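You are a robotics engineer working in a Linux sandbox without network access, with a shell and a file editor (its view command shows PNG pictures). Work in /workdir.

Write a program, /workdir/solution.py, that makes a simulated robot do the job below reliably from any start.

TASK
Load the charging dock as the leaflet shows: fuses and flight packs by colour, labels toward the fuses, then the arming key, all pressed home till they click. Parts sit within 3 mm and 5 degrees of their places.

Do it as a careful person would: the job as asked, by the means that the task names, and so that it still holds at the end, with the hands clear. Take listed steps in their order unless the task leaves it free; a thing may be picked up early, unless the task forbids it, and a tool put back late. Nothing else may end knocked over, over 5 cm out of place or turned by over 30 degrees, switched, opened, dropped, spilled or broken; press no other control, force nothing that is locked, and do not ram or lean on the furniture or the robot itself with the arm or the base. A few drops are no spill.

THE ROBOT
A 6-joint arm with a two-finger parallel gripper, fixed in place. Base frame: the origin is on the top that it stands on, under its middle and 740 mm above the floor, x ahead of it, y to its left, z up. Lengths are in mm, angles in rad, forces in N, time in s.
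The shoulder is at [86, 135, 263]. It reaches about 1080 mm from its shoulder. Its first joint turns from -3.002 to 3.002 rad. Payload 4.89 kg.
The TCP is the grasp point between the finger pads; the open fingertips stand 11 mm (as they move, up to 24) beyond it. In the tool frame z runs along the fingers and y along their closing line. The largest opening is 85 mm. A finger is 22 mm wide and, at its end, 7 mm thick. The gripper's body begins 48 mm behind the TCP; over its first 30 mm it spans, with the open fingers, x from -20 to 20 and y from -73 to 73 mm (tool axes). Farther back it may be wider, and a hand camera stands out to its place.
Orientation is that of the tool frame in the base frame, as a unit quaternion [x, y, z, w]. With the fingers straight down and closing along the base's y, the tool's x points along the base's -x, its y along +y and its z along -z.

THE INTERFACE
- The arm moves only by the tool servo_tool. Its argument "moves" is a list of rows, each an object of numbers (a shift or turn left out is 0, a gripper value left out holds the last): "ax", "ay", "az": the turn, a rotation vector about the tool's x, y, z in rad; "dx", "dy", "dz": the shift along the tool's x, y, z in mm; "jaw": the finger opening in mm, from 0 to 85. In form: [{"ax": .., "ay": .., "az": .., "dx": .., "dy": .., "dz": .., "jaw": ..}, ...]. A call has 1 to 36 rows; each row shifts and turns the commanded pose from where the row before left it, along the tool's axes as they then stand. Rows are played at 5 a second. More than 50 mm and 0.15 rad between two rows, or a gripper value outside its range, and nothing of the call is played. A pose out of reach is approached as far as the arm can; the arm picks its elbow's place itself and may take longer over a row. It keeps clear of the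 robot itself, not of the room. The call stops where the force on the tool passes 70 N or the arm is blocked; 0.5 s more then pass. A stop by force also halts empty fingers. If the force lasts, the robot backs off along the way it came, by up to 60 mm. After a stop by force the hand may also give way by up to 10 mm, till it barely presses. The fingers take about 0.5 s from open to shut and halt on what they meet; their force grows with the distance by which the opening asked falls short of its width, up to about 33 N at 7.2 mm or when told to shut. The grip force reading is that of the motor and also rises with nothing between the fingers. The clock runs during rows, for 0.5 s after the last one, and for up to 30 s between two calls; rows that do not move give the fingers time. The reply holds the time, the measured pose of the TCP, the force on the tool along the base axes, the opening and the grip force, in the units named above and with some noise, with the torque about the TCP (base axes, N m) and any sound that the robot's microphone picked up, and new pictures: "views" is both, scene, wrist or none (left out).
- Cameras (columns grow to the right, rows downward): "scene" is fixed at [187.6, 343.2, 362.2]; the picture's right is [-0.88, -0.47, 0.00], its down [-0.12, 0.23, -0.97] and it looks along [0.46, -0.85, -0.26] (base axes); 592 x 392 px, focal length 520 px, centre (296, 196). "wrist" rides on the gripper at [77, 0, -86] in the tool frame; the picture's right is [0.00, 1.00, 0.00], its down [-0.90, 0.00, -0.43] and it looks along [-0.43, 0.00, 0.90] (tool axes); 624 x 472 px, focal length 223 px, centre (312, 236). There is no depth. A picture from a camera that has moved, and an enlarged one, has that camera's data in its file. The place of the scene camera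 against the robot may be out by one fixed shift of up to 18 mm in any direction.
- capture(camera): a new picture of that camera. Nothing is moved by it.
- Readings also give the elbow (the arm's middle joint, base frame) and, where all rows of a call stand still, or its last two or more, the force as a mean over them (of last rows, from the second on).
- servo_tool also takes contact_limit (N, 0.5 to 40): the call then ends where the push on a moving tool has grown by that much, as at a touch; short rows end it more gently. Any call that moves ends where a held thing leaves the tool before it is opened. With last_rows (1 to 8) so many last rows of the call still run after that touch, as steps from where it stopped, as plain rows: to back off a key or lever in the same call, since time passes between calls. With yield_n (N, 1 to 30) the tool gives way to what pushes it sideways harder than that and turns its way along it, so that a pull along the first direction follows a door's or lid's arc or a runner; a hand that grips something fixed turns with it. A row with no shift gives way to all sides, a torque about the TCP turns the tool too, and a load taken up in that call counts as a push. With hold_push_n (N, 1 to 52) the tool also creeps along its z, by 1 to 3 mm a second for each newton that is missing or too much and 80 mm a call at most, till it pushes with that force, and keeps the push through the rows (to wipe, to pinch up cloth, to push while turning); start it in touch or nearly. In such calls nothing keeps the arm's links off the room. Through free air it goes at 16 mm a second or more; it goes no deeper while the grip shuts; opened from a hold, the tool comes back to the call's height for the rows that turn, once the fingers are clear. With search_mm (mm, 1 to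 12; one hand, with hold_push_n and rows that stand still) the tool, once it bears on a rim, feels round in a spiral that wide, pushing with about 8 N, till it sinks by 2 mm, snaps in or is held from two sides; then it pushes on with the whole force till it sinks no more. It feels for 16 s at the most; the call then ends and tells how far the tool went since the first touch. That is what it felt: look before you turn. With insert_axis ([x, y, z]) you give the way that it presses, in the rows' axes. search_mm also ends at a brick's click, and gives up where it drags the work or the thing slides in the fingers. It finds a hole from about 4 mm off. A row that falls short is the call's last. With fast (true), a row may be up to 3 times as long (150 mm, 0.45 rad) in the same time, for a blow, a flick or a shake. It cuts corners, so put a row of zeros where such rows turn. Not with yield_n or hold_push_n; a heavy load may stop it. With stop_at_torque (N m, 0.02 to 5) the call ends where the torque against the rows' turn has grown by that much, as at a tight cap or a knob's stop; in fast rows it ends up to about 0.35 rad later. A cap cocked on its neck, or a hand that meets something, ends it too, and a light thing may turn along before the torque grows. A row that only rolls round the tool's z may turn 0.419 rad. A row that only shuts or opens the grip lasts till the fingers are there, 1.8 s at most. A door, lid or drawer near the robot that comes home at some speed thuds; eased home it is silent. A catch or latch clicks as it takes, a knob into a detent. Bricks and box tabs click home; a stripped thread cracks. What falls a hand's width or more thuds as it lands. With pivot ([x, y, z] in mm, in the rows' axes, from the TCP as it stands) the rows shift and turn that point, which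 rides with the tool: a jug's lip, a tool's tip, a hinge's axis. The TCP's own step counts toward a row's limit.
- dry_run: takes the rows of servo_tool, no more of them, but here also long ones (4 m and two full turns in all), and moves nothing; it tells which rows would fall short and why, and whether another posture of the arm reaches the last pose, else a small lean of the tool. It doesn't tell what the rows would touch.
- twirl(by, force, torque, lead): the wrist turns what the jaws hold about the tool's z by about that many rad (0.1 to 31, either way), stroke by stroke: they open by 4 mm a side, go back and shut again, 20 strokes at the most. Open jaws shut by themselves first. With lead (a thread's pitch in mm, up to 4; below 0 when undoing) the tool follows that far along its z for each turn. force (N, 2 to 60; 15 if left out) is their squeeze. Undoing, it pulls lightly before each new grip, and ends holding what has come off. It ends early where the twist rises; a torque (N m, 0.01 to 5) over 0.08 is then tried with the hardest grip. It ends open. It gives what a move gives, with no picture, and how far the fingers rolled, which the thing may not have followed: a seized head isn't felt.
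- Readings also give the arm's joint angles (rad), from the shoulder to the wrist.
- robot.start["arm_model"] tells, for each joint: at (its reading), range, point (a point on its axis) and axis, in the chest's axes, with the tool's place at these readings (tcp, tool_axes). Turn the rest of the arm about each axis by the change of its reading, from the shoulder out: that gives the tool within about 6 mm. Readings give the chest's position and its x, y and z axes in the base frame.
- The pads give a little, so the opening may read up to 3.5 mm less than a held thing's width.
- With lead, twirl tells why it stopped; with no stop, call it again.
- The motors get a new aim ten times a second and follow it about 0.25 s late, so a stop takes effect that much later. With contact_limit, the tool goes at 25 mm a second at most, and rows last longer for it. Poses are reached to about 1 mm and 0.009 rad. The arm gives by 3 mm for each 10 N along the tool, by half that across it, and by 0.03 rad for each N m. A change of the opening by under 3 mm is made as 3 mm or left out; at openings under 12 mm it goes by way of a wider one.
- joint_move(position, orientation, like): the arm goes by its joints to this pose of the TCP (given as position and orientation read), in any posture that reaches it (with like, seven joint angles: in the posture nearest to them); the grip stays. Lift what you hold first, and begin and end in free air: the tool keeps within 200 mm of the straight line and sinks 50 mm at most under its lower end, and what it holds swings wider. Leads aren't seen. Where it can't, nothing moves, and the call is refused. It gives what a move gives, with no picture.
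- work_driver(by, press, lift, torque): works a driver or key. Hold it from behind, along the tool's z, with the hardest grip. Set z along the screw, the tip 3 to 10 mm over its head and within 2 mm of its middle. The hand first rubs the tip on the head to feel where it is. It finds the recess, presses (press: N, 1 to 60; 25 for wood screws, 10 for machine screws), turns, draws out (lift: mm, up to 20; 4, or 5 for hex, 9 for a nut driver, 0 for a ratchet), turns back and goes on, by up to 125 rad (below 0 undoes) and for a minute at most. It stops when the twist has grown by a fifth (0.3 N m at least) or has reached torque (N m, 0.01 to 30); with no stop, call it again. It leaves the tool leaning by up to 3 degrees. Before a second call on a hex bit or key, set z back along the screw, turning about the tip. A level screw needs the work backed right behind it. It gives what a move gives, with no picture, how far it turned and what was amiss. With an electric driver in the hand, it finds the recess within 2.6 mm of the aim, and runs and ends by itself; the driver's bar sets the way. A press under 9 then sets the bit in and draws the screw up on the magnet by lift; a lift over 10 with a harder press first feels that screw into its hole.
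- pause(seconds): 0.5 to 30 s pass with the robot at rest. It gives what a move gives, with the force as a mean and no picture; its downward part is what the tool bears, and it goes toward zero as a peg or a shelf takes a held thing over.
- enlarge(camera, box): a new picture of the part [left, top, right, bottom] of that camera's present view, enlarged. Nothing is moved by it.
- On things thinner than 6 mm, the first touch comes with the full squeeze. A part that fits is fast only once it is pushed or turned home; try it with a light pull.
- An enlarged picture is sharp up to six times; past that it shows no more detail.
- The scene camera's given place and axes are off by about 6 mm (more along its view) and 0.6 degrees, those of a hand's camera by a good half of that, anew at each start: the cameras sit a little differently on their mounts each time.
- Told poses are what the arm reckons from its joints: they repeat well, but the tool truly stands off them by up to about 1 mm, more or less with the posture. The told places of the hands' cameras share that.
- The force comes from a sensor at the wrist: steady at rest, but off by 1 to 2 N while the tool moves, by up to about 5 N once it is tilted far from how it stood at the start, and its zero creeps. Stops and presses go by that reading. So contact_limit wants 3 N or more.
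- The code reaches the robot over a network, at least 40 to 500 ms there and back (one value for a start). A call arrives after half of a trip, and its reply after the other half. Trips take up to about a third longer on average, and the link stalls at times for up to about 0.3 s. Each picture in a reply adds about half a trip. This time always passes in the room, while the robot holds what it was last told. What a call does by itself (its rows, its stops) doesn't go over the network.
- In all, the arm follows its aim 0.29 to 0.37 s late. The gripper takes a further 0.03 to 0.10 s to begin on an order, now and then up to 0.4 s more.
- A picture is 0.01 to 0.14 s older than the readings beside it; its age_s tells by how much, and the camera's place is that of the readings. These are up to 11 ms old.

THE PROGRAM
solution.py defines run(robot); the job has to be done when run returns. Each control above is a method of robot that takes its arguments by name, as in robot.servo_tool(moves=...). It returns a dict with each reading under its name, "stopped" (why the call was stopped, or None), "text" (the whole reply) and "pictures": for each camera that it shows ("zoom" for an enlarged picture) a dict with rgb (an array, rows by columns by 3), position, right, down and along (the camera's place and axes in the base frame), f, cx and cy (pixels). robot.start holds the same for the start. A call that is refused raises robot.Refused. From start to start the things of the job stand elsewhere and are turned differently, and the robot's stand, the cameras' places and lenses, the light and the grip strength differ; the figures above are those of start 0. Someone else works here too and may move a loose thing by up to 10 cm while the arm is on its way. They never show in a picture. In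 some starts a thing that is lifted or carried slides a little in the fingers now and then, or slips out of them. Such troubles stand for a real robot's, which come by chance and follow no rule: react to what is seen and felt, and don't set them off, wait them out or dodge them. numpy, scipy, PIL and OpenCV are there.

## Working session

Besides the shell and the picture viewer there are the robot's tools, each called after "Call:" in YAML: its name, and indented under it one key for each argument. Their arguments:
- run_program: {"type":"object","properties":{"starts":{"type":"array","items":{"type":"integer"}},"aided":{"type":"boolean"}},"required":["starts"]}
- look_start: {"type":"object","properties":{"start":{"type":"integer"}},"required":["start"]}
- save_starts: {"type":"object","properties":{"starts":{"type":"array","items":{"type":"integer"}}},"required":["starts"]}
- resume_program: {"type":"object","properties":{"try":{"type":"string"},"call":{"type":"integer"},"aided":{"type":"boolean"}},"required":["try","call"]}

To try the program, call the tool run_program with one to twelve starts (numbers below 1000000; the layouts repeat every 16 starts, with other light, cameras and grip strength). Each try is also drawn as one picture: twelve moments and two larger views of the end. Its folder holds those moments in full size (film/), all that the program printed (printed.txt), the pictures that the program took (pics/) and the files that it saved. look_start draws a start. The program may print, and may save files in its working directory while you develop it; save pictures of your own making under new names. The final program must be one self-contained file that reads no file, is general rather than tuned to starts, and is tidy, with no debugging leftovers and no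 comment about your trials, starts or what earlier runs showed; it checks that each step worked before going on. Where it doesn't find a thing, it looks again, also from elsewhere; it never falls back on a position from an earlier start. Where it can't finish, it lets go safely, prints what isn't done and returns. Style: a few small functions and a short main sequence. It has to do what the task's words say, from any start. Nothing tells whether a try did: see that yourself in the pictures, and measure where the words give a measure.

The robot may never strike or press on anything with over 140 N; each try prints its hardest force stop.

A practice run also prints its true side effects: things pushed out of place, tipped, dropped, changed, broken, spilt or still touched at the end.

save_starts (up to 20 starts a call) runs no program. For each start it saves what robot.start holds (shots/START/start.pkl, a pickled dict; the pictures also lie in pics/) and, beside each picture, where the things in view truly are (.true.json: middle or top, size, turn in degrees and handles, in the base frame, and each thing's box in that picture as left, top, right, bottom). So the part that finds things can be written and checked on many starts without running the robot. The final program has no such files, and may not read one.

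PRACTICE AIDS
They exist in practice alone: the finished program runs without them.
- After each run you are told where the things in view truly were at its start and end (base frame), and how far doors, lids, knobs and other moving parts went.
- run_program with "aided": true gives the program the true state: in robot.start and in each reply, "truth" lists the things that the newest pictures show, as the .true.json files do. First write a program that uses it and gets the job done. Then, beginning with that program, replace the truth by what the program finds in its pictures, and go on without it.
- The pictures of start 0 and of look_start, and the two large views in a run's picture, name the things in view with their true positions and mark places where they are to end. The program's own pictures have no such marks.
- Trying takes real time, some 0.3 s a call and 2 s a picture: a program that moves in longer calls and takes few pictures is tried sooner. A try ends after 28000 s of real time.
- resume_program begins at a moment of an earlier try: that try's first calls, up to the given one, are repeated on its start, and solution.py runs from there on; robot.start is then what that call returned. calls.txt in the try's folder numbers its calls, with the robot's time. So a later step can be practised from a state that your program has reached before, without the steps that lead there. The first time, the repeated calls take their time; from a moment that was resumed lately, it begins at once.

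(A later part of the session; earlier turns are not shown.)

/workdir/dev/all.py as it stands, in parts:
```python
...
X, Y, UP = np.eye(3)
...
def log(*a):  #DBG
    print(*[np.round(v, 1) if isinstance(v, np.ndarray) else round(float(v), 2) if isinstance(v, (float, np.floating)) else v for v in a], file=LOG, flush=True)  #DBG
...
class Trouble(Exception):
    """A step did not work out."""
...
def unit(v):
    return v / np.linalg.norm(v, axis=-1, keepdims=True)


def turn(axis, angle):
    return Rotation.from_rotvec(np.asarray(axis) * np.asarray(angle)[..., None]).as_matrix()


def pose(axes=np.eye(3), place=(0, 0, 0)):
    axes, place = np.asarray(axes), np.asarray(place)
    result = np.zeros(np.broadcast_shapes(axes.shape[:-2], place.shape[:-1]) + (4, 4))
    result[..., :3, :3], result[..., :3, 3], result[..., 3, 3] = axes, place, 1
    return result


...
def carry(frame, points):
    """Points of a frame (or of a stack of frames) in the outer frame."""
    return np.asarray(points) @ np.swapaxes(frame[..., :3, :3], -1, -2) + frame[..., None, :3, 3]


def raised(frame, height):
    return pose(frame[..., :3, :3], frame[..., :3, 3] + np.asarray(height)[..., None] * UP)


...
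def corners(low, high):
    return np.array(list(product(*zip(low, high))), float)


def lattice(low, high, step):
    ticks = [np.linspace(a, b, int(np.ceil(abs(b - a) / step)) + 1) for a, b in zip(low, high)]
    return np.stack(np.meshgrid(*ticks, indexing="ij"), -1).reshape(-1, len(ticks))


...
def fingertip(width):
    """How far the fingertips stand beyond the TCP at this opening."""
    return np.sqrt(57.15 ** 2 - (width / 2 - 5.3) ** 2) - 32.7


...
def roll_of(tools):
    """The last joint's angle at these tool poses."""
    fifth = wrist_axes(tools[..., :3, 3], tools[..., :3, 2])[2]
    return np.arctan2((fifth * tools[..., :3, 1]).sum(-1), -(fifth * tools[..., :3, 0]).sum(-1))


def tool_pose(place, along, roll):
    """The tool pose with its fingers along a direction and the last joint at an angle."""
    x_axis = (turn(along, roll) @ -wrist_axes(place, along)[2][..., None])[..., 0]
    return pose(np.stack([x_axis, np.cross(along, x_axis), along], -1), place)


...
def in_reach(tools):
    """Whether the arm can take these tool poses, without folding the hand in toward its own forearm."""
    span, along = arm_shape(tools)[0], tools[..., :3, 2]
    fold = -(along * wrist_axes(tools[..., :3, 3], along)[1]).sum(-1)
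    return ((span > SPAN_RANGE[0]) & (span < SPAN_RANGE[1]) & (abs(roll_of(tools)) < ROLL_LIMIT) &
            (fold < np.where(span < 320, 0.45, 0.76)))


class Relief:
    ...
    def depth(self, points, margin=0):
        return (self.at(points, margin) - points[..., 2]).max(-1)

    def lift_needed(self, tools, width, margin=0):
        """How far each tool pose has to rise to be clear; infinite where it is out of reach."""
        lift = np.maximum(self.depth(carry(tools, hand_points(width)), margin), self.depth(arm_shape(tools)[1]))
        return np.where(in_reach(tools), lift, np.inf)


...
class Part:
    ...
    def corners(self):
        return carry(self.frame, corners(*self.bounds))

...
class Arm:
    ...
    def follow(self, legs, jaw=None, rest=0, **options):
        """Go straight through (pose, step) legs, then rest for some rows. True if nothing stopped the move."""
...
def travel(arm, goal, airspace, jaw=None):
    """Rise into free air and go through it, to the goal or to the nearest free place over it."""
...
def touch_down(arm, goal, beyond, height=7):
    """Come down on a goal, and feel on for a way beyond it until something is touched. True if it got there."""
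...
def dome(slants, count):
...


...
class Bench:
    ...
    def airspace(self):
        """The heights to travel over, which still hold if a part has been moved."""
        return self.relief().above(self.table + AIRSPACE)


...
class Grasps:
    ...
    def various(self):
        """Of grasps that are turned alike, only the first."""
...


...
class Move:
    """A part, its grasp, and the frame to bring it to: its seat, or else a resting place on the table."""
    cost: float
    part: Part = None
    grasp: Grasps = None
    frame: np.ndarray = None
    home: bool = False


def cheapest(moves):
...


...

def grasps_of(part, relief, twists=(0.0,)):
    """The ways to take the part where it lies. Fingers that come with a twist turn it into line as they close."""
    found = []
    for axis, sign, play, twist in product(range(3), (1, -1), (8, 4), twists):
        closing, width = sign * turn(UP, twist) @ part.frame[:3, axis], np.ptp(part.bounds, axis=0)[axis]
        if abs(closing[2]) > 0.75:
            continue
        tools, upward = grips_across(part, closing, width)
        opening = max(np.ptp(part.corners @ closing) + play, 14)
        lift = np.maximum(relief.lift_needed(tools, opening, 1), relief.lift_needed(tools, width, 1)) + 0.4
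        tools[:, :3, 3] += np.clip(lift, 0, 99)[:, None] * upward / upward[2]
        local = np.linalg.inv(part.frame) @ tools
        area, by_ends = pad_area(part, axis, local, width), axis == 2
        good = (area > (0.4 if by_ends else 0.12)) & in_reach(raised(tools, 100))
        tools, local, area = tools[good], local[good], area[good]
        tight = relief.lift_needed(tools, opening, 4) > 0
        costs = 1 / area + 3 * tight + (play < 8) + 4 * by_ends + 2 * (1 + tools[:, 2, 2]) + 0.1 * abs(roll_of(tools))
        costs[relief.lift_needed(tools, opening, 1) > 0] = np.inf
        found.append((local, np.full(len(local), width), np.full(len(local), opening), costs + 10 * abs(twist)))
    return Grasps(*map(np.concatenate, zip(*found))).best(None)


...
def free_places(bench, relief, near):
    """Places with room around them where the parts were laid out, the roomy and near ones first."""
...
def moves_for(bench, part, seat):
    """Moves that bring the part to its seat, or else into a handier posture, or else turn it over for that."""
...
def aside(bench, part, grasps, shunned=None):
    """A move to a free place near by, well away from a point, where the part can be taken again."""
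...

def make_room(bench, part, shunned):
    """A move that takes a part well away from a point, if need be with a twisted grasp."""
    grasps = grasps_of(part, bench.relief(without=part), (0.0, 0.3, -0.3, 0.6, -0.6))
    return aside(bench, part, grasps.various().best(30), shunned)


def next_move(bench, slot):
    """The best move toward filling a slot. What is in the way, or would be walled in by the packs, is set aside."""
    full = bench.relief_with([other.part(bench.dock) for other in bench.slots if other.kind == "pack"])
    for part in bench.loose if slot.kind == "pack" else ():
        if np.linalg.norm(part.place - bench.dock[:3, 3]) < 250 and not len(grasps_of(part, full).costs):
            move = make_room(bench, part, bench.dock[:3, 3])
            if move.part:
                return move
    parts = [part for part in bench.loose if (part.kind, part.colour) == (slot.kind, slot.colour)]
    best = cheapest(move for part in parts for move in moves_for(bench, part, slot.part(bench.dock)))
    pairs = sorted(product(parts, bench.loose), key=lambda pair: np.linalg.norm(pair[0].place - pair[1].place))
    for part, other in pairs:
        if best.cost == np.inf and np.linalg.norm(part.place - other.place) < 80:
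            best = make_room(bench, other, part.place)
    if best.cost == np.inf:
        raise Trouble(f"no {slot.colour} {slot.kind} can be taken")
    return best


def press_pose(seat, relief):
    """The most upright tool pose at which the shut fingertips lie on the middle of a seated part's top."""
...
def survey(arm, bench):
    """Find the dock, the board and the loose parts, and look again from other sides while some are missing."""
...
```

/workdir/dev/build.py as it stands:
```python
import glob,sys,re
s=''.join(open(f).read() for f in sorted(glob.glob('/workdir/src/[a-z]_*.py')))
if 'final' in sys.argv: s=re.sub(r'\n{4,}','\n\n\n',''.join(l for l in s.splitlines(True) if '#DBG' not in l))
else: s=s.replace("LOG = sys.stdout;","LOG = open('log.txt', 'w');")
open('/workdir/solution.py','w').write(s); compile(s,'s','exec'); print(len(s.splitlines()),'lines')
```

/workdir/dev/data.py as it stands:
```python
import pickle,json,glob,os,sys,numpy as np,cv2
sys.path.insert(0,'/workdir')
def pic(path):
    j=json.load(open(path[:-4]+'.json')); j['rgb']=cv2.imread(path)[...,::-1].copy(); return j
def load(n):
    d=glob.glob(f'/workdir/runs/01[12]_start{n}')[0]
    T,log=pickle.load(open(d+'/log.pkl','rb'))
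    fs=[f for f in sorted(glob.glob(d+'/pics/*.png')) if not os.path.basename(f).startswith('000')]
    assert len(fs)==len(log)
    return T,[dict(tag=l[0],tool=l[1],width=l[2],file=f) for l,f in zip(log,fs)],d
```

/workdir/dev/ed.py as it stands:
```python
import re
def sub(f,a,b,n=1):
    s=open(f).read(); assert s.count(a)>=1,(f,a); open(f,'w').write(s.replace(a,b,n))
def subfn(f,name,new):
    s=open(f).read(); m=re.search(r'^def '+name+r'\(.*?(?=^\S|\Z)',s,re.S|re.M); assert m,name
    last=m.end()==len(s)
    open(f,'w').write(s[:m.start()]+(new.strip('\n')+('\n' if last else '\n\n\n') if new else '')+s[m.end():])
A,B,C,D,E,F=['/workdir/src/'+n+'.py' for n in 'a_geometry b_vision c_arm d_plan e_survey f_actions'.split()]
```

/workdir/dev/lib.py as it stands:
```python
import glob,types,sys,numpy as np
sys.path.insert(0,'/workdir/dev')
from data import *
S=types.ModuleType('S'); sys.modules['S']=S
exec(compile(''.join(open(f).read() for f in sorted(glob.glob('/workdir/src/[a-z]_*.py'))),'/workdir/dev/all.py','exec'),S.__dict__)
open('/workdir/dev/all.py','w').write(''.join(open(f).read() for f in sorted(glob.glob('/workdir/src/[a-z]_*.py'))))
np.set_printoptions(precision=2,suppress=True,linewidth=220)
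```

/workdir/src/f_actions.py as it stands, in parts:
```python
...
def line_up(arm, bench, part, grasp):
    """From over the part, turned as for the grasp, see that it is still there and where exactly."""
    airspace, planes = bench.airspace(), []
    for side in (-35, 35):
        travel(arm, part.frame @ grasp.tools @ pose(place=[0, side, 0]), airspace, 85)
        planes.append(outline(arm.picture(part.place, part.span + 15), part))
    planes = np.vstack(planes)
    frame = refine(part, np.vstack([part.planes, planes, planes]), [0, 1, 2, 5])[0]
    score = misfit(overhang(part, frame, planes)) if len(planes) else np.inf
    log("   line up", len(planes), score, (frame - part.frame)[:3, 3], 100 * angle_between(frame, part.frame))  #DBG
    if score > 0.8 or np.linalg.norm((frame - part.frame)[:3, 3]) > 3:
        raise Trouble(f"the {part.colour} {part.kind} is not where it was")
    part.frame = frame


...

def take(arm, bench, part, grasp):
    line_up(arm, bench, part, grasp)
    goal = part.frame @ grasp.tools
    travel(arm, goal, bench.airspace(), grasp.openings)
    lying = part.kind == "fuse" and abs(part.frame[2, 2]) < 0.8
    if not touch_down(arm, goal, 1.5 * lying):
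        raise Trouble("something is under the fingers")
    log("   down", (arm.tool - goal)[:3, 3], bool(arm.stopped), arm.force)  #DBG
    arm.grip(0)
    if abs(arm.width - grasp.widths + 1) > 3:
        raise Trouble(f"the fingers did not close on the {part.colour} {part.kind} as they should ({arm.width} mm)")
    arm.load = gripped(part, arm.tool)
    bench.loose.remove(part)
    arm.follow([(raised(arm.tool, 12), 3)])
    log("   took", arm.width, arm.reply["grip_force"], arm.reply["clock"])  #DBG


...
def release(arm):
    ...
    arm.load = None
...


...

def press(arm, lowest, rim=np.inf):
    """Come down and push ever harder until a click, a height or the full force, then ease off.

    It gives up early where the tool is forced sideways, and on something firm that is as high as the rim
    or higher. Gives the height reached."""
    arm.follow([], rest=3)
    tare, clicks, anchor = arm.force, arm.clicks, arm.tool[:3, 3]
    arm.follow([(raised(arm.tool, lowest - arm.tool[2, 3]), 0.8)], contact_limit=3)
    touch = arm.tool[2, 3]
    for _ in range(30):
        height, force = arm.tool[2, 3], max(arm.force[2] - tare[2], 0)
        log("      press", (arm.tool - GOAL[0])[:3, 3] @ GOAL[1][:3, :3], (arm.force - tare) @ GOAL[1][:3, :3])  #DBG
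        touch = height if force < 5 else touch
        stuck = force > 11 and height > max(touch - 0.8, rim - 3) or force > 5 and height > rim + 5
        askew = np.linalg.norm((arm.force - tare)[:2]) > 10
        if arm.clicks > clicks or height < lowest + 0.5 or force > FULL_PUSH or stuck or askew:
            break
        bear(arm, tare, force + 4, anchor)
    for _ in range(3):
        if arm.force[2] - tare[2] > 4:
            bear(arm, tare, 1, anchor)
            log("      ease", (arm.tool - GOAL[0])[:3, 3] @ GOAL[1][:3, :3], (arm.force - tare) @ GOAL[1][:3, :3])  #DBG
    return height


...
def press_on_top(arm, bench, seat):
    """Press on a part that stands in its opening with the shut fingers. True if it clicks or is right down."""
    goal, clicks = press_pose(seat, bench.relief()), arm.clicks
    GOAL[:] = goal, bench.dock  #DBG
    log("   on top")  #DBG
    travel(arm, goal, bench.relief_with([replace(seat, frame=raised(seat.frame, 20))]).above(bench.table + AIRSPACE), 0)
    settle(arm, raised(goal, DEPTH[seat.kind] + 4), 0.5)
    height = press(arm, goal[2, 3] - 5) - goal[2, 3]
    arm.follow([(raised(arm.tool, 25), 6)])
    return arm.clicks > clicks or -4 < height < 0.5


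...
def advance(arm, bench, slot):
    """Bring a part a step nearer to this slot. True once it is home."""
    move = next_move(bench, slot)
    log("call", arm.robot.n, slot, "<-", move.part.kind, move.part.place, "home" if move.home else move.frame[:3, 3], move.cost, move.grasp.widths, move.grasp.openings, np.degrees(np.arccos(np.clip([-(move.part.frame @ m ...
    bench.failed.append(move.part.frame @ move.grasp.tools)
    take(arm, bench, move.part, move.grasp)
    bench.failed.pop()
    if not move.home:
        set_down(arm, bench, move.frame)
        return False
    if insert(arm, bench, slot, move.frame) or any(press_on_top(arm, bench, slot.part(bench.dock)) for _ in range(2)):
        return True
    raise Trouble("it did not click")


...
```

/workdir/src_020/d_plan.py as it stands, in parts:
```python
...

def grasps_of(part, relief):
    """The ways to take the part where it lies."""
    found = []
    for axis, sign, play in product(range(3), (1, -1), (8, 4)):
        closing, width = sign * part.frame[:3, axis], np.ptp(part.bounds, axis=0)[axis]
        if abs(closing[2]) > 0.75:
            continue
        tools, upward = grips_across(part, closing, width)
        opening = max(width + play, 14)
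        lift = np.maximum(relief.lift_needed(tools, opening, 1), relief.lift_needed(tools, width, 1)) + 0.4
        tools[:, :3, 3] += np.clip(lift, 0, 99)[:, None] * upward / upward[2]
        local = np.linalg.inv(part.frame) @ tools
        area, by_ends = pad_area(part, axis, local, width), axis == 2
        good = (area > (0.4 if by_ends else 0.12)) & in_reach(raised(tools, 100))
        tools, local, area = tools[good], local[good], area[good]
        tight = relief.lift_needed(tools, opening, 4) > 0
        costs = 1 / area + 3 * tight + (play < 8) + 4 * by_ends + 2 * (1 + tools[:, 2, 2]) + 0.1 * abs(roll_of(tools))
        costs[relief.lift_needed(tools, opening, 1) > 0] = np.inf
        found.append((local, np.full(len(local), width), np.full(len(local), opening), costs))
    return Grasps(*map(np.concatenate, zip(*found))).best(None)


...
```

```bash
cd /workdir && cat src/b_vision.py
```

```text
# ---------------------------------------------------------------- pictures

def tint(rgb, colour):
    """How strongly each pixel has this colour: about 0.6 on a part, 0 on anything grey."""
    r, g, b = np.moveaxis(rgb, -1, 0)
    top = np.maximum(np.maximum(r, g), b) + 20
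    if colour == "blue":
        return np.minimum(b - r, 2 * (b - g)) / top
    if colour == "red":
        return (r - g - abs(g - b)) / top
    if colour == "green":
        return 1.2 * np.minimum(g - r, 2 * (g - b)) / top
    warmth = (np.minimum(r, g) - b) / top
    if colour == "wood":
        return np.clip(warmth / np.where(top > 250, 0.08, 0.16), 0, 1)
    redness = np.maximum((r - g) / top, np.where(top > 250, 0.16, 0.03))
    return np.maximum(1.55 * warmth - 2 * redness, 0)


class View:
    """A picture with its camera's pose, corrected by the error found for the camera's mount."""

    def __init__(self, picture, white, mount=np.zeros(6)):
        left, _, right = np.linalg.svd(np.column_stack([picture[k] for k in ("right", "down", "along")]))
        self.told = pose(left @ right, picture["position"])
        self.f, self.centre = picture["f"], np.array([picture["cx"], picture["cy"]]) - 0.5
        self.rgb = cv2.GaussianBlur(picture["rgb"].astype(np.float32), (0, 0), 0.6) / np.float32(white)
        self.tint = lru_cache(None)(partial(tint, self.rgb))
        self.correct(mount)

    def correct(self, mount):
        self.frame = self.told @ nudge(mount)
        self.place = self.frame[:3, 3]

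    def blobs(self, colour, solid=0.0):
        """The middles and the areas of the spots of this colour that fill a share of their hulls."""
        mask, found = np.uint8(self.tint(colour) > 0.2), []
        for contour in cv2.findContours(mask, cv2.RETR_EXTERNAL, cv2.CHAIN_APPROX_NONE)[0]:
            if len(contour) >= 6:
                hull = cv2.fillConvexPoly(np.zeros_like(mask), cv2.convexHull(contour), 1) > 0
                if mask[hull].mean() > solid:
                    found.append([*np.argwhere(hull).mean(0)[::-1], hull.sum()])
        found = np.reshape(found, (-1, 3))
        return found[:, :2], found[:, 2]

    def project(self, points):
        local = (points - self.place) @ self.frame[:3, :3]
        return self.centre + self.f * local[..., :2] / np.maximum(local[..., 2:], 1.0)

    def rays(self, pixels):
        """The rays through these pixels, each one unit deep."""
        flat = (pixels - self.centre) / self.f
        return np.concatenate([flat, np.ones_like(flat[..., :1])], -1) @ self.frame[:3, :3].T

    def on_level(self, pixels, height):
        rays = self.rays(pixels)
        return self.place + rays * (height - self.place[2]) / np.minimum(rays[..., 2:], -1e-3)

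    def sample(self, image, points, outside=0.0):
        """A one-channel image's values at these points."""
        pixels = self.project(points)
        return ndimage.map_coordinates(image, [pixels[..., 1], pixels[..., 0]], float, order=1, cval=outside)


def white_of(picture):
    """The camera's colour cast, from the greyish pixels of a picture."""
    rgb = picture["rgb"][::2, ::2].reshape(-1, 3).astype(float)
    rgb, white = rgb[(rgb.max(1) > 60) & (rgb.max(1) < 245)], np.array([1.05, 1, 0.95])
    for spread in (0.25, 0.2, 0.15, 0.15, 0.1):
        greys = rgb[np.ptp(rgb / white, axis=1) < spread * (rgb / white).max(1)]
        white = np.median(greys / greys.mean(1, keepdims=True), 0) if len(greys) else white
    return white


# ---------------------------------------------------------------- finding the dock

def level_pose(x, y, z, heading):
    return pose(turn(UP, heading), np.stack([x, y, z], -1))


def dock_in(view, height=DOCK_HEIGHT, slack=170):
    """The dock's frame and its channels' colours, if the picture shows its whole row of patches."""
    ends = view.on_level(view.blobs("green")[0], view.place[2] - 1) - view.place
    others = np.vstack([view.blobs(colour)[0] for colour in COLOURS])
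    others = view.on_level(others, view.place[2] - 1) - view.place
    guesses = []
    for step in PATCHES[6, :2] - PATCHES[:6, :2]:
        span = (ends[:, None] - others).reshape(-1, 3)
        scale = np.linalg.norm(step) / (np.linalg.norm(span, axis=1, keepdims=True) + 1e-9)
        end = view.place + np.repeat(ends, len(others), axis=0) * scale
        heading = np.arctan2(span[:, 1], span[:, 0]) - np.arctan2(step[1], step[0])
        frames = level_pose(*end.T, heading) @ pose(place=[*-PATCHES[6, :2], 0])
        guesses.append(frames[abs(end[:, 2] - height) < slack])
    guesses = np.concatenate(guesses)
    if not len(guesses):
        return None
    spots = PATCHES[:, None, :2] + PATCHES[:, None, 2:] * lattice((-0.65, -0.65), (0.65, 0.65), 0.65)
    spots = carry(guesses, np.pad(spots.reshape(-1, 2), ((0, 0), (0, 1)))).reshape(-1, 7, 9, 3)
    tints = np.stack([view.sample(view.tint(c), spots).mean(-1) for c in COLOURS + ("green",)], -1)
    fit = np.column_stack([tints[:, :6, :3].max(-1), tints[:, 6, 3]])
    best = (fit.mean(1) + fit.min(1)).argmax()
    if fit[best].min() < 0.12 or fit[best].mean() < 0.25:
        return None
    return guesses[best], [COLOURS[i] for i in tints[best, :6, :3].argmax(-1)]


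def patch_edges(view, dock, slack=14):
    """Pixels on the patches' edges, with the points and normals in the dock's frame that they match."""
    chroma = view.rgb.max(-1) - view.rgb.min(-1)
    points, normals = [], []
    for patch, side, share in product(PATCHES, (X, -X, Y, -Y), (-0.6, -0.2, 0.2, 0.6)):
        points.append([*patch[:2] + patch[2:] * (side + share * np.cross(UP, side))[:2], 0])
        normals.append(side)
    points, normals = np.array(points), np.array(normals)

    def across(spots):
        return view.sample(chroma, carry(dock, spots), np.nan)

    shifts = lattice((-slack, -slack, 0), (slack, slack, 0), 1)[:, None]
    contrast = np.nan_to_num(across(shifts + points - 1.5 * normals) - across(shifts + points + 1.5 * normals))
    middle = points + shifts[np.clip(contrast, -40, 40).sum(1).argmax()]
    profile = across(middle[:, None] + normals[:, None] * np.linspace(-3, 3, 25)[:, None])
    inner, outer = profile[:, :5].max(1), profile[:, -3:].mean(1)
    with np.errstate(invalid="ignore", divide="ignore"):
        level = (profile - outer[:, None]) / (inner - outer)[:, None]
        last = 24 - (level[:, ::-1] > 0.5).argmax(1).clip(1, 24)
        before, after = np.take_along_axis(level, np.column_stack([last, last + 1]), 1).T
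        offset = (last + (before - 0.5) / (before - after)) / 4 - 3
        good = (inner > 35) & (outer < 0.3 * inner) & (abs(offset) < 2)
    return view.project(carry(dock, (middle + normals * offset[:, None])[good])), points[good], normals[good]


def fit_dock(views, edges, dock, mount=None):
    """The dock's frame that best explains the edges, and each picture's typical miss in mm.

    Given a first guess for the error of the camera's mount, it fits that as well."""
    def misses(values):
        frame = level_pose(*values[:4])
        for view in views if mount is not None else ():
            view.correct(values[4:])
        return [((view.on_level(pixels, values[2]) - carry(frame, points)) * (normals @ frame[:3, :3].T)).sum(1)
                for view, (pixels, points, normals) in zip(views, edges)]

    def cost(values):
        prior = 0.1 * (values[4:] / [4, 4, 4, 0.6, 0.6, 0.6]) if mount is not None else []
        return np.concatenate([*misses(values), prior])

    first = [*dock[:3, 3], np.arctan2(dock[1, 0], dock[0, 0]), *(() if mount is None else mount)]
    values = least_squares(cost, first, loss="soft_l1", f_scale=0.2, x_scale="jac").x
    return level_pose(*values[:4]), values[4:], [np.median(abs(m)) if len(m) > 20 else np.inf for m in misses(values)]


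# ---------------------------------------------------------------- finding the parts

SIGNS = corners(-np.ones(3), np.ones(3))
RESTS = np.stack([np.eye(3), turn(X, np.pi / 2), turn(Y, np.pi / 2)])


@dataclass(eq=False)
class Part:
    kind: str
    colour: str
    frame: np.ndarray
    planes: np.ndarray = field(default_factory=lambda: np.zeros((0, 6)))

    @property
    def half(self):
        """Half the size of the coloured body."""
        if self.kind == "pack":
            return np.array([PACK_THICKNESS[self.colour] / 2, 15.0, 25.0])
        return np.array([9.45, 2.5, 6.15] if self.kind == "fuse" else [5.0, 10.4, 13.9])

    @property
    def bounds(self):
        """The corners of the whole part: with a fuse's blades, a pack's cap or the key's ring."""
        below, above = {"fuse": (7, 0), "pack": (0, 8), "key": (0, 14)}[self.kind]
        return -self.half - below * UP, self.half + above * UP

    @property
    def place(self):
        return self.frame[:3, 3]

    @property
    def corners(self):
        return carry(self.frame, corners(*self.bounds))

    @property
    def span(self):
        """The width of a window that shows the whole part, even if it lies a little off."""
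        return 2.7 * np.linalg.norm(self.half) + 12


def sightings(views, colour, table, solid):
    """Places near the table where spots of a colour line up, with their sizes, best first."""
    spots = [(i, view.place, view.rays(middle), np.sqrt(area) / view.f)
             for i, view in enumerate(views) for middle, area in zip(*view.blobs(colour, solid))]
    spots = [spot for spot in spots if unit(spot[2])[2] < -0.4]
    if not spots:
        return
    owner, origin, ray, angle = map(np.array, zip(*spots))
    depth = (table + np.arange(2, 71, 3) - origin[:, 2:]) / ray[:, 2:]
    size = angle * depth[:, 4] / np.sqrt(np.linalg.norm(ray, axis=1))
    places = (origin[:, None] + depth[..., None] * ray[:, None]).reshape(-1, 3)
    along = places @ unit(ray).T - (origin * unit(ray)).sum(1)
    miss = cdist(places, origin, "sqeuclidean") - along ** 2
    votes = np.maximum(1 - miss / (2 + 0.35 * np.minimum(size, 40)) ** 2, 0)
    while True:
        per_view = np.stack([votes[:, owner == i].max(1, initial=0) for i in range(len(views))], 1)
        best = per_view.sum(1).argmax()
        if per_view[best].sum() < 1.7:
            return
        used = votes[best] > 0
        yield places[best], np.percentile(size[used], 75)
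        votes[:, used] = 0


def outline(view, part):
    """Planes through the camera that touch the part's coloured spot, as rows of (normal, camera)."""
    reach, step = part.span / 2, 0.25
    ray = part.place - view.place
    side = unit(np.cross(ray, view.frame[:3, 1]))
    axes = np.stack([side, np.cross(unit(ray), side)])
    ticks = np.arange(-reach, reach, step)
    window = np.stack(np.meshgrid(ticks, ticks), -1)
    image = view.sample(view.tint(part.colour), part.place + window @ axes)
    core = np.linalg.norm(window, axis=-1) < 0.55 * np.linalg.norm(part.half)
    if (image[core] > 0.2).sum() * step ** 2 < 12:
        return np.zeros((0, 6))
    labels = ndimage.label(image > 0.15)[0]
    spot = window[np.isin(labels, labels[core & (labels > 0)])]
    outwards = turn(UP, np.arange(24) * np.pi / 12)[:, :2, 0]
    extent = (spot @ outwards.T).max(0) + step / 3
    normals = unit(outwards @ axes - extent[:, None] * ray / (ray @ ray))
    return np.hstack([normals, np.tile(view.place, (24, 1))])


def overhang(part, frames, planes):
    """How far the part's coloured body, at each of these poses, reaches beyond each plane.

    A face that is seen at a flat angle may lose its colour, so it hardly counts."""
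    normals = planes[:, :3] @ frames[..., :3, :3]
    cameras = (planes[:, 3:] - frames[..., None, :3, 3]) @ frames[..., :3, :3]
    reach = normals @ (SIGNS * (part.half - EDGE_RADIUS)).T + EDGE_RADIUS - (normals * cameras).sum(-1)[..., None]
    facing = (cameras[..., None, :] * SIGNS - part.half) / np.linalg.norm(cameras, axis=-1)[..., None, None]
    if part.kind == "pack":
        facing[..., SIGNS[:, 2] > 0, 2] = -1
        facing[..., 1] *= 0.7
    facing = facing.max(-1)
    whole = np.where(facing > 0, reach, -30).max(-1)
    sure = np.where(facing > (0.3 if part.kind == "pack" else 0.55), reach, -30).max(-1)
    return 0.6 * np.clip(0, sure, whole) + 0.4 * np.minimum(whole, 1.0)


def misfit(errors):
    return np.minimum(abs(errors), 2.0).mean(-1)


def refine(part, planes, free):
    """The part's pose that fits the planes best, with these of its six freedoms, and the misfit in mm."""
    def moved(values):
        change = nudge(np.eye(6)[:, free] @ values)
        return pose(change[:3, :3] @ part.frame[:3, :3], part.place + change[:3, 3])

    values = least_squares(lambda v: overhang(part, moved(v), planes), np.zeros(len(free)),
                           loss="cauchy", f_scale=0.3, ftol=1e-4).x
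    return moved(values), misfit(overhang(part, moved(values), planes))


def fit_part(part, views):
    """Set the part's pose from its outlines in the pictures; gives the misfit in mm."""
    planes = part.planes = np.vstack([outline(view, part) for view in views])
    if len(planes) < 48:
        return np.inf
    frames = pose((turn(UP, np.arange(24) * np.pi / 12)[:, None] @ RESTS).reshape(-1, 3, 3), part.place)
    for _ in range(6):
        errors = overhang(part, frames, planes)
        weighted = planes[:, :3].T / (1 + abs(errors))[:, None]
        frames[:, :3, 3] -= np.linalg.solve(weighted @ planes[:, :3], weighted @ errors[..., None])[..., 0]
    scores = misfit(overhang(part, frames, planes)).reshape(24, 3)
    level, tilted = [], []
    for rest in range(3):
        trial = Part(part.kind, part.colour, frames[3 * scores[:, rest].argmin() + rest])
        level.append(refine(trial, planes, [0, 1, 2, 5]))
        tilted.append(refine(trial, planes, range(6)))
    level, tilted = (min(fits, key=lambda fit: fit[1]) for fits in (level, tilted))
    part.frame, score = tilted if tilted[1] < 0.75 * level[1] - 0.04 else level
    return score


def marks(part, view):
    """How well a picture shows the blades, the ring, or the cap and label where the part's pose has them."""
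    def colours(low, high):
        points = carry(part.frame, lattice(low, high, 1.5))
        return np.array([view.sample(view.rgb[..., i], points).mean() for i in range(3)])

    if part.kind == "key":
        return tint(colours((0, -2, 24), (0, 2, 26)), "red")
    if part.kind == "fuse":
        edges = [((x, 0, -12), (x, 0, -8), X) for x in (-7.25, -2.25, 2.25, 7.25)]
        edges += [((x - 1.5, 0, -13), (x + 1.5, 0, -13), UP) for x in (-4.75, 4.75)]
        steps = []
        for start, end, across in edges:
            profile = np.array([colours(start + d * across, end + d * across) for d in np.linspace(-1.2, 1.2, 9)])
            steps.append(abs(profile[2:] - profile[:-2]).max() / (profile.max() + 20))
        return 10 * np.mean(sorted(steps)[:3])
    facing = max(-unit(view.place - part.place) @ part.frame[:3, 1] - 0.2, 0)
    label = facing * (0.17 - tint(colours((-3, -15, -10), (3, -15, 10)), part.colour))
    return 10 * label - colours((-4, -8, 29), (4, 8, 31)).max() / 100


def orient(part, views, ground):
    """Of the four poses that give the same outline, choose the one that its marks and its footing show."""
    def score(frame):
        trial = Part(part.kind, part.colour, frame)
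        gap = abs(trial.corners[:, 2].min() - ground) * (abs(frame[2, 2]) > 0.8)
        return np.mean([marks(trial, view) for view in views]) - max(gap - 3, 0)

    part.frame = max((part.frame @ pose(turn(axis, np.pi)) for axis in (0 * X, X, Y, UP)), key=score)


def slide_of(view, part, closing):
    """How far the far edge of a held part is seen beyond where its pose has it, in mm."""
    across = unit(np.cross(closing, part.place - view.place))
    body = carry(part.frame, corners(-part.half, part.half))
    body -= np.outer((body - part.place) @ closing, closing)
    edge, steps = body[(unit(body - view.place) @ across).argmax()], np.arange(-8, 8.1, 0.2)
    strip = np.linspace(-0.7, 0.7, 9)[:, None] * closing * (abs(closing @ part.frame[:3, :3]) @ part.half)
    points = edge + steps[:, None, None] * across + strip
    rgb = np.median(np.stack([view.sample(view.rgb[..., i], points) for i in range(3)], -1), 1)
    inner, outer = tint(rgb[:-4], part.colour), tint(rgb[4:], part.colour)
    jump = np.linalg.norm(np.log((rgb[4:] + 20) / (rgb[:-4] + 20)), axis=1)
    score = np.clip(5 * inner - 0.25, 0, 1) * (np.minimum(jump, 0.5) + np.clip(inner - outer, -0.3, 0.3))
    return steps[2:-2][(score * (1 - 0.04 * abs(steps[2:-2]))).argmax()]


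def board_in(views, middle, table):
    """The frame of the wooden fuse board's top, or None."""
    ticks = np.arange(-420, 420, 3.0)
    flat = np.stack(np.meshgrid(ticks, ticks), -1)
    cells = np.dstack([flat + middle[:2], np.full(flat.shape[:2], table + BOARD_HEIGHT)])
    woods = [np.where(np.arange(len(view.rgb))[:, None] < view.centre[1] + 20, view.tint("wood"), np.nan)
             for view in views]
    layers = np.array([view.sample(wood, cells, np.nan) for view, wood in zip(views, woods)])
    mosaic = np.nansum(layers, 0) / np.maximum(np.isfinite(layers).sum(0), 1)
    window = lattice((-111, -111), (111, 111), 3).reshape(75, 75, 2)[..., ::-1]
    found = []
    for heading in np.arange(0, np.pi, 0.06):
        beyond = (abs(window @ turn(UP, heading)[:2, :2]) - BOARD_HALF).max(-1)
        inside, around = beyond < 0, (beyond > 2) & (beyond < 12)
        match = cv2.filter2D(mosaic, -1, inside / inside.sum() - 3 * around / around.sum())
        match[np.linalg.norm(flat, axis=-1) > 380] = 0
        found.append((match.max(), *cells.reshape(-1, 3)[match.argmax(), :2], heading))
    score, *first = max(found)
    log('board score', round(score, 2))  #DBG
    if score < 0.25:
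        return None
    normals = np.repeat([X, -X, Y, -Y], 25, axis=0)
    rim = (normals + np.cross(UP, normals) * np.tile(np.linspace(-0.9, 0.9, 25), 4)[:, None]) * [*BOARD_HALF, 0]

    def contrast(values, width):
        frame = level_pose(*values[:2], table + BOARD_HEIGHT, values[2] / 60)
        points, outwards = carry(frame, rim), normals @ frame[:3, :3].T
        return sum(np.nansum((((points - view.place) * outwards).sum(1) > 0) *
                             (view.sample(wood, points - width * outwards, np.nan) -
                              view.sample(wood, points + width * outwards, np.nan)))
                   for view, wood in zip(views, woods))

    values = np.array(first) * [1, 1, 60]
    for width in (3.0, 1.0):
        values = minimize(lambda v: -contrast(v, width), values, method="Nelder-Mead",
                          options={"initial_simplex": values + 2 * np.eye(4, 3), "xatol": 0.05, "fatol": 1}).x
    return level_pose(*values[:2], table + BOARD_HEIGHT, values[2] / 60)
```

```bash
cd /workdir/dev && python3 - <<'E'
from ed import *
sub(F,'if score > 0.8 or np.linalg.norm((frame - part.frame)[:3, 3]) > 3:','if score > 1.1 or np.linalg.norm((frame - part.frame)[:3, 3]) > 3:')
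sub(F,'''def take(arm, bench, part, grasp):
    line_up(arm, bench, part, grasp)''','''def take(arm, bench, move):
    """Pick up the part. One that is only to be set down again may sit a little askew in the fingers."""
    part, grasp = move.part, move.grasp
    line_up(arm, bench, part, grasp)''')
sub(F,'''    if abs(arm.width - grasp.widths + 1) > 3:
        raise Trouble(f"the fingers did not close on the {part.colour} {part.kind} as they should ({arm.width} mm)")
''','''    if not -4 < arm.width - grasp.widths < (2 if move.home else 5):
        log("   width", arm.width)  #DBG
        release(arm)
        raise Trouble(f"the fingers did not close on the {part.colour} {part.kind} as they should")
''')
sub(F,'take(arm, bench, move.part, move.grasp)','take(arm, bench, move)')
sub(D,'(0.0, 0.3, -0.3, 0.6, -0.6)','(0.0, 0.3, -0.3)')
E
cat t27.py | head -70; cat t10.py | head -60
```

```text
# dropped parts: can the planner get them home?
from lib import *
import time
W=pickle.load(open('/workdir/dev/worlds.pkl','rb'))
def d(t): return f"{np.degrees(np.arccos(min(1,-t[2,2]))):.0f}"
P={'up':np.eye(3),'ny':S.turn(S.X,np.pi/2),'nY':S.turn(S.X,-np.pi/2),'wx':S.turn(S.Y,np.pi/2),'wX':S.turn(S.Y,-np.pi/2),'down':S.turn(S.X,np.pi)}
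def name(f):
    return min(P,key=lambda k:np.abs(P[k][2]-f[2,:3]).sum())
for seed in map(int,sys.argv[1:]):
    r=np.random.default_rng(seed); n=16+seed%16
    dock,cols,board,parts=W[n]; B=S.Bench(dock,cols,board); B.loose=[S.Part(*p) for p in parts]; B.stands=np.array([p.place for p in B.loose]); out=''; t0=time.time()
    k=int(r.choice([0,1,2,3,4,5,6,7,8,9,10,11,12,6,7,8,9,10,11,12]))
    for slot in B.slots[:k+1]:
        c=[p for p in B.loose if (p.kind,p.colour)==(slot.kind,slot.colour)]; part=c[r.integers(len(c))]
        B.loose.remove(part); slot.filled=slot is not B.slots[k]
    rel=B.relief()
    for _ in range(1000):
        post=r.choice({'fuse':['ny','nY'],'pack':['ny','nY','wx','wX','wx','wX','down'],'key':['wx','wX','wx','wX','ny']}[part.kind])
        place=part.place+r.uniform(0,0.8)*(slot.part(dock).place-part.place)+r.normal(0,35,3); place[2]=0; g=place[2]=B.ground_under(place)
        f=S.rests(part,S.turn(S.UP,r.uniform(0,6.3))@P[post],place)[0]; q=S.replace(part,frame=f)
        pts=S.carry(f,S.lattice(*q.bounds,2))
        R0=S.Relief(B.origin,np.full((1400,1400),B.table,np.float32))
        for b in B.fixtures()+[p.corners for p in B.loose+B.seated()]: R0.add(b)
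        h=R0.at(pts,1)
        if h.max()<g+0.5 and h.min()>g-0.5: break
    B.loose=[p for p in B.loose if (p.kind,p.colour)!=(q.kind,q.colour)]+[q]; B.stands=np.vstack([B.stands,q.place])
    out=f'{slot} {post} at {np.round(q.place)} dock {np.round((q.place-dock[:3,3])@dock[:3,:3])[:2]} cap {np.degrees(np.arctan2(np.cross(S.outward(q.place),f[:3,2])[2],S.outward(q.place)@f[:3,2])):.0f}:'
    for k in range(7):
        try: m=S.next_move(B,slot)
        except S.Trouble as e: out+=f' !!{e}'; break
        g=m.grasp.tools
        out+=f' {m.part.kind[0]}{m.grasp.widths:.0f}/{m.grasp.openings:.0f}:{d(m.part.frame@g)}>{d(m.frame@g)}({m.cost:.1f})'+('' if m.home else '~'+name(m.frame))
        if m.home: break
        m.part.frame=m.frame if m.part.kind!='fuse' else min(S.twins(m.part,S.rests(m.part,P['ny'],m.frame[:3,3]*[1,1,0]+S.UP*B.table)),key=lambda f:S.angle_between(f,m.frame))
    else: out+=' !!loop'
    print(seed,n-16,round(time.time()-t0),out,flush=True)
from lib import *
import time
W=pickle.load(open('/workdir/dev/worlds.pkl','rb'))
def d(t): return f"{np.degrees(np.arccos(min(1,-t[2,2]))):.0f}"
for n in map(int,sys.argv[1:]):
    dock,cols,board,parts=W[n]; B=S.Bench(dock,cols,board); B.loose=[S.Part(*p) for p in parts]; B.stands=np.array([p.place for p in B.loose]); out=''; t0=time.time()
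    for slot in B.slots:
        for k in range(5):
            try: m=S.next_move(B,slot)
            except S.Trouble as e: out+=f' !!{e}'; break
            g=m.grasp.tools
            out+=f' {m.part.kind[0]}{m.grasp.widths:.0f}/{m.grasp.openings:.0f}:{d(m.part.frame@g)}>{d(m.frame@g)}({m.cost:.1f})'+('' if m.home else '~')
            if m.home: B.loose.remove(m.part); slot.filled=True; break
            m.part.frame=m.frame if m.part.kind!='fuse' else min(S.twins(m.part,S.rests(m.part,S.postures(m.part)[0],m.frame[:3,3]*[1,1,0]+S.UP*B.table)),key=lambda f:S.angle_between(f,m.frame))
    print(n,round(time.time()-t0),out,flush=True)
```

```bash
cd /workdir && python3 dev/build.py && cd dev && (timeout 560 python3 t10.py 16 17 18 19 20 21 22 23 > /tmp/t10a.txt 2>&1 & timeout 560 python3 t10.py 24 25 26 27 28 29 30 31 > /tmp/t10b.txt 2>&1; wait); cat /tmp/t10a.txt /tmp/t10b.txt | awk '{n=gsub(/~/,"~"); b=gsub(/!!/,"!!"); print $1, "secs",$2, "moves",NF-2, "regrasps",n, "fails",b}'
```

```text
1554 lines
16 secs 49 moves 21 regrasps 8 fails 0
17 secs 41 moves 18 regrasps 5 fails 0
18 secs 40 moves 18 regrasps 5 fails 0
19 secs 55 moves 19 regrasps 6 fails 0
20 secs 38 moves 17 regrasps 4 fails 0
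21 secs 50 moves 20 regrasps 7 fails 0
22 secs 38 moves 18 regrasps 5 fails 0
23 secs 56 moves 21 regrasps 8 fails 0
24 secs 38 moves 18 regrasps 5 fails 0
25 secs 39 moves 17 regrasps 4 fails 0
26 secs 45 moves 20 regrasps 7 fails 0
27 secs 40 moves 19 regrasps 6 fails 0
28 secs 41 moves 17 regrasps 4 fails 0
29 secs 39 moves 17 regrasps 4 fails 0
30 secs 48 moves 18 regrasps 5 fails 0
31 secs 30 moves 16 regrasps 3 fails 0
```

Call:
resume_program:
  try: "022_start142"
  call: 162

```text
start 142: the program ran to its end; ended at 1224 s after 572 calls; force stops 0; side effects: none; picture: runs/027_start142/film.png
truly, at the start (base frame, mm): charging dock middle [986.0, -175.0, -38.0], turned -88.0 degrees; blue fuse middle [813.0, -283.0, -49.0], turned 0.0 degrees; blue flight pack middle [886.0, -185.0, -31.0], turned 140.0 degrees; red fuse middle [748.0, -205.0, -57.0], turned -120.0 degrees; red flight pack middle [827.0, -164.0, -31.0], turned -49.0 degrees; yellow fuse middle [713.0, -438.0, -57.0], turned -63.0 degrees; yellow flight pack middle [886.0, 27.0, -31.0], turned 143.0 degrees; red fuse middle [796.0, -344.0, -49.0], turned -80.0 degrees; red flight pack middle [799.0, -33.0, -31.0], turned -48.0 degrees; blue fuse middle [780.0, -305.0, -41.0], turned -90.0 degrees; blue flight pack middle [844.0, -83.0, -31.0], turned -24.0 degrees; yellow fuse middle [881.0, -292.0, -57.0], turned -7.0 degrees; yellow flight pack middle [968.0, -3.0, -31.0], turned -19.0 degrees; arming key middle [925.0, -375.0, -39.0], turned 84.0 degrees; spare clockwise propeller middle [274.0, 248.0, 7.0], turned -2.0 degrees; spare anticlockwise propeller middle [270.0, 226.0, 7.0], turned -5.0 degrees
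truly, at the end (base frame, mm): charging dock middle [986.0, -175.0, -38.0], turned -88.0 degrees; blue fuse middle [905.0, -100.0, -57.0], turned 135.0 degrees; blue flight pack middle [863.0, -26.0, -31.0], turned 165.0 degrees; red fuse middle [952.0, -107.0, -14.0], turned 92.0 degrees; red flight pack middle [827.0, -164.0, -31.0], turned -49.0 degrees; yellow fuse middle [953.0, -143.0, -14.0], turned 92.0 degrees; yellow flight pack middle [886.0, 27.0, -31.0], turned 143.0 degrees; red fuse middle [954.0, -179.0, -14.0], turned -87.0 degrees; red flight pack middle [799.0, -33.0, -31.0], turned -48.0 degrees; blue fuse middle [950.0, -71.0, -14.0], turned -88.0 degrees; blue flight pack middle [782.0, -202.0, -31.0], turned -30.0 degrees; yellow fuse middle [881.0, -292.0, -57.0], turned -7.0 degrees; yellow flight pack middle [968.0, -3.0, -31.0], turned -19.0 degrees; arming key middle [925.0, -375.0, -39.0], turned 84.0 degrees; folded teal t-shirt middle [885.0, -517.0, -29.0], turned -89.0 degrees; dock leaflet middle [1241.0, -192.0, 73.0], turned -88.0 degrees
Trying again for the blue fuse of channel 5: no blue fuse can be taken.
Trying again for the blue fuse of channel 5: no blue fuse can be taken.
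Trying again for the blue fuse of channel 5: no blue fuse can be taken.
Trying again for the blue fuse of channel 5: no blue fuse can be taken.
Trying again for the blue fuse of channel 5: no blue fuse can be taken.
Trying again for the blue fuse of channel 5: no blue fuse can be taken.
Trying again for the blue fuse of channel 5: no blue fuse can be taken.
Trying again for the blue fuse of channel 5: no blue fuse can be taken.
Stopped, as no blue fuse can be taken. Not home: the blue fuse of channel 5, the yellow fuse of channel 6, the blue pack of channel 1, the red pack of channel 2, the yellow pack of channel 3, the red pack of channel 4, the blue pack of channel 5, the yellow pack of channel 6, the arming key.
```

```bash
cd /workdir/dev && (timeout 570 python3 t27.py $(seq 0 2 198) > /tmp/t27a.txt 2>&1 & timeout 570 python3 t27.py $(seq 1 2 199) > /tmp/t27b.txt 2>&1; wait); cat /tmp/t27a.txt /tmp/t27b.txt | wc -l; cat /tmp/t27a.txt /tmp/t27b.txt | grep '!!' | cut -c1-210
```

```text
54
48 0 2 the yellow fuse of channel 3 nY at [ 517. -465.    2.] dock [ -7. -76.] cap -34: !!no yellow fuse can be taken
21 5 215 the blue pack of channel 1 down at [875.  26.  32.] dock [-147.  -96.] cap -107: p30/38:0>0(5.1)~down p30/38:0>0(5.1)~down p30/38:0>0(5.1)~down p30/38:0>0(5.1)~down p30/38:0>0(5.1)~down p30/38:0>0(5.1)
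39 7 8 the arming key wx at [1030. -375.  -55.] dock [174. -19.] cap 102: !!no green key can be taken
```

```bash
cd /workdir && cp -r src src_027 && cd dev && python3 - <<'E'
from ed import *
sub(D,'''def grasps_of(part, relief, twists=(0.0,)):
    """The ways to take the part where it lies. Fingers that come with a twist turn it into line as they close."""
    found = []
    for axis, sign, play, twist in product(range(3), (1, -1), (8, 4), twists):
        closing, width = sign * turn(UP, twist) @ part.frame[:3, axis], np.ptp(part.bounds, axis=0)[axis]
''','''def grasps_of(part, relief):
    """The ways to take the part where it lies."""
    found = []
    for axis, sign, play in product(range(3), (1, -1), (8, 4)):
        closing, width = sign * part.frame[:3, axis], np.ptp(part.bounds, axis=0)[axis]
''')
sub(D,'opening = max(np.ptp(part.corners @ closing) + play, 14)','opening = max(width + play, 14)')
sub(D,'np.full(len(local), opening), costs + 10 * abs(twist)))','np.full(len(local), opening), costs))')
subfn(D,'make_room','''def make_room(bench, part, shunned):
    """A move that takes a part well away from a point."""
    return aside(bench, part, grasps_of(part, bench.relief(without=part)).various().best(30), shunned)
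''')
sub(D,'''    """A part, its grasp, and the frame to bring it to: its seat, or else a resting place on the table."""''',
'''    """A part, its grasp (none if it has to be dragged), and where to bring it: its seat or a place on the table."""''')
sub(D,'''    best = cheapest(move for part in parts for move in moves_for(bench, part, slot.part(bench.dock)))
    pairs = sorted(product(parts, bench.loose), key=lambda pair: np.linalg.norm(pair[0].place - pair[1].place))
    for part, other in pairs:
        if best.cost == np.inf and np.linalg.norm(part.place - other.place) < 80:
            best = make_room(bench, other, part.place)
    if best.cost == np.inf:
        raise Trouble(f"no {slot.colour} {slot.kind} can be taken")
    return best
''','''    if not parts:
        raise Trouble(f"no {slot.colour} {slot.kind} is to be seen")
    best = cheapest(move for part in parts for move in moves_for(bench, part, slot.part(bench.dock)))
    pairs = sorted(product(parts, bench.loose), key=lambda pair: np.linalg.norm(pair[0].place - pair[1].place))
    for part, other in pairs:
        if best.cost == np.inf and 0 < np.linalg.norm(part.place - other.place) < 80:
            best = make_room(bench, other, part.place)
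    return best if best.cost < np.inf else Move(np.inf, parts[0])
''')
subfn(D,'press_pose','''def press_pose(part, relief):
    """The most upright tool pose at which the shut fingertips lie on the middle of a part's top."""
    top = np.append(part.place[:2], part.corners[:, 2].max())
    along = np.repeat(-dome(np.arange(1, 9) / 10, 24), 9, axis=0)
    tools = tool_pose(top - fingertip(0) * along, along, np.resize(np.linspace(-2, 2, 9), len(along)))
    costs = tools[:, 2, 2] + 0.001 * abs(roll_of(tools))
    costs[(relief.lift_needed(tools, 0, 1) > 5) | ~in_reach(raised(tools, 60))] = np.inf
    if costs.min() == np.inf:
        raise Trouble("the fingers cannot get at the part's top")
    return tools[costs.argmin()]


def drag_poses(bench, part):
    """The tool poses at both ends of a short, clear pull on a part's top toward a free place."""
    relief = bench.relief(without=part)
    start = press_pose(part, relief)
    for place in free_places(bench, relief, part.place):
        shifts = pose(place=np.outer(np.arange(3, 31, 3), unit((place - part.place) * [1, 1, 0])))
        body = carry(shifts @ part.frame, lattice(*part.bounds, 4))
        if relief.depth(body).max() < 2 and relief.lift_needed(shifts @ start, 0).max() < 5:
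            return start, shifts[-1] @ start
    raise Trouble(f"the {part.colour} {part.kind} can neither be taken nor dragged")
''')
sub(F,'''def take(arm, bench, move):
    """Pick up the part. One that is only to be set down again may sit a little askew in the fingers."""
    part, grasp = move.part, move.grasp
''','''def take(arm, bench, part, grasp):
''')
sub(F,'if not -4 < arm.width - grasp.widths < (2 if move.home else 5):','if not -4 < arm.width - grasp.widths < 2:')
sub(F,'take(arm, bench, move)','take(arm, bench, move.part, move.grasp)')
sub(F,'''def press(arm, lowest, rim=np.inf):''','''def drag(arm, bench, part):
    """Slide a part out of a tight spot with the shut fingers on its top, and look how it has come to lie."""
    start, end = drag_poses(bench, part)
    travel(arm, start, bench.airspace(), 0)
    touch_down(arm, start, 4, 14)
    log("   drag", part.place, (end - start)[:3, 3], (arm.tool - start)[:3, 3], start[:3, 2], arm.force)  #DBG
    arm.follow([(raised(end, arm.tool[2, 3] - start[2, 3] - 1.5), 2)], contact_limit=9)
    log("   dragged", (arm.tool - start)[:3, 3], arm.force, arm.stopped)  #DBG
    arm.follow([(raised(arm.tool, 25), 6)])
    survey(arm, bench)


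def press(arm, lowest, rim=np.inf):''')
sub(F,'''    move = next_move(bench, slot)
''','''    move = next_move(bench, slot)
    if move.grasp is None:
        drag(arm, bench, move.part)
        return False
''')
E
cd .. && python3 dev/build.py && cat dev/lib.py | head -20
```

```text
1578 lines
import glob,types,sys,numpy as np
sys.path.insert(0,'/workdir/dev')
from data import *
S=types.ModuleType('S'); sys.modules['S']=S
exec(compile(''.join(open(f).read() for f in sorted(glob.glob('/workdir/src/[a-z]_*.py'))),'/workdir/dev/all.py','exec'),S.__dict__)
open('/workdir/dev/all.py','w').write(''.join(open(f).read() for f in sorted(glob.glob('/workdir/src/[a-z]_*.py'))))
np.set_printoptions(precision=2,suppress=True,linewidth=220)
```

Call:
resume_program:
  try: "022_start142"
  call: 162

```text
start 142: the program ran to its end; ended at 4118 s after 2238 calls; force stops 0; side effects: dock fuse2 on the floor; picture: runs/028_start142/film.png
truly, at the start (base frame, mm): charging dock middle [986.0, -175.0, -38.0], turned -88.0 degrees; blue fuse middle [813.0, -283.0, -49.0], turned 0.0 degrees; blue flight pack middle [886.0, -185.0, -31.0], turned 140.0 degrees; red fuse middle [748.0, -205.0, -57.0], turned -120.0 degrees; red flight pack middle [827.0, -164.0, -31.0], turned -49.0 degrees; yellow fuse middle [713.0, -438.0, -57.0], turned -63.0 degrees; yellow flight pack middle [886.0, 27.0, -31.0], turned 143.0 degrees; red fuse middle [796.0, -344.0, -49.0], turned -80.0 degrees; red flight pack middle [799.0, -33.0, -31.0], turned -48.0 degrees; blue fuse middle [780.0, -305.0, -41.0], turned -90.0 degrees; blue flight pack middle [844.0, -83.0, -31.0], turned -24.0 degrees; yellow fuse middle [881.0, -292.0, -57.0], turned -7.0 degrees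; yellow flight pack middle [968.0, -3.0, -31.0], turned -19.0 degrees; arming key middle [925.0, -375.0, -39.0], turned 84.0 degrees; spare clockwise propeller middle [274.0, 248.0, 7.0], turned -2.0 degrees; spare anticlockwise propeller middle [270.0, 226.0, 7.0], turned -5.0 degrees
truly, at the end (base frame, mm): charging dock middle [986.0, -175.0, -38.0], turned -88.0 degrees; blue fuse middle [956.0, -216.0, -14.0], turned 92.0 degrees; blue flight pack middle [863.0, -27.0, -31.0], turned 165.0 degrees; red fuse middle [952.0, -108.0, -14.0], turned 92.0 degrees; red flight pack middle [827.0, -164.0, -31.0], turned -49.0 degrees; yellow flight pack middle [886.0, 27.0, -31.0], turned 143.0 degrees; red fuse middle [954.0, -179.0, -14.0], turned -88.0 degrees; red flight pack middle [799.0, -33.0, -31.0], turned -48.0 degrees; blue fuse middle [950.0, -72.0, -14.0], turned -88.0 degrees; blue flight pack middle [894.0, -283.0, -31.0], turned -29.0 degrees; yellow fuse middle [953.0, -143.0, -14.0], turned 92.0 degrees; yellow flight pack middle [968.0, -3.0, -31.0], turned -19.0 degrees; arming key middle [925.0, -375.0, -39.0], turned 84.0 degrees; folded teal t-shirt middle [885.0, -517.0, -29.0], turned -89.0 degrees; dock leaflet middle [1241.0, -192.0, 73.0], turned -88.0 degrees; folded teal t-shirt middle [889.0, -524.0, -50.0], turned -91.0 degrees
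Trying again for the yellow fuse of channel 3: the part slipped from the fingers.
Trying again for the yellow fuse of channel 6: no yellow fuse is to be seen.
Trying again for the yellow fuse of channel 6: no yellow fuse is to be seen.
Trying again for the yellow fuse of channel 6: no yellow fuse is to be seen.
Trying again for the yellow fuse of channel 6: no yellow fuse is to be seen.
Trying again for the yellow fuse of channel 6: no yellow fuse is to be seen.
Trying again for the yellow fuse of channel 6: no yellow fuse is to be seen.
Trying again for the yellow fuse of channel 6: no yellow fuse is to be seen.
Stopped, as no yellow fuse is to be seen. Not home: the yellow fuse of channel 6, the blue pack of channel 1, the red pack of channel 2, the yellow pack of channel 3, the red pack of channel 4, the blue pack of channel 5, the yellow pack of channel 6, the arming key.
```

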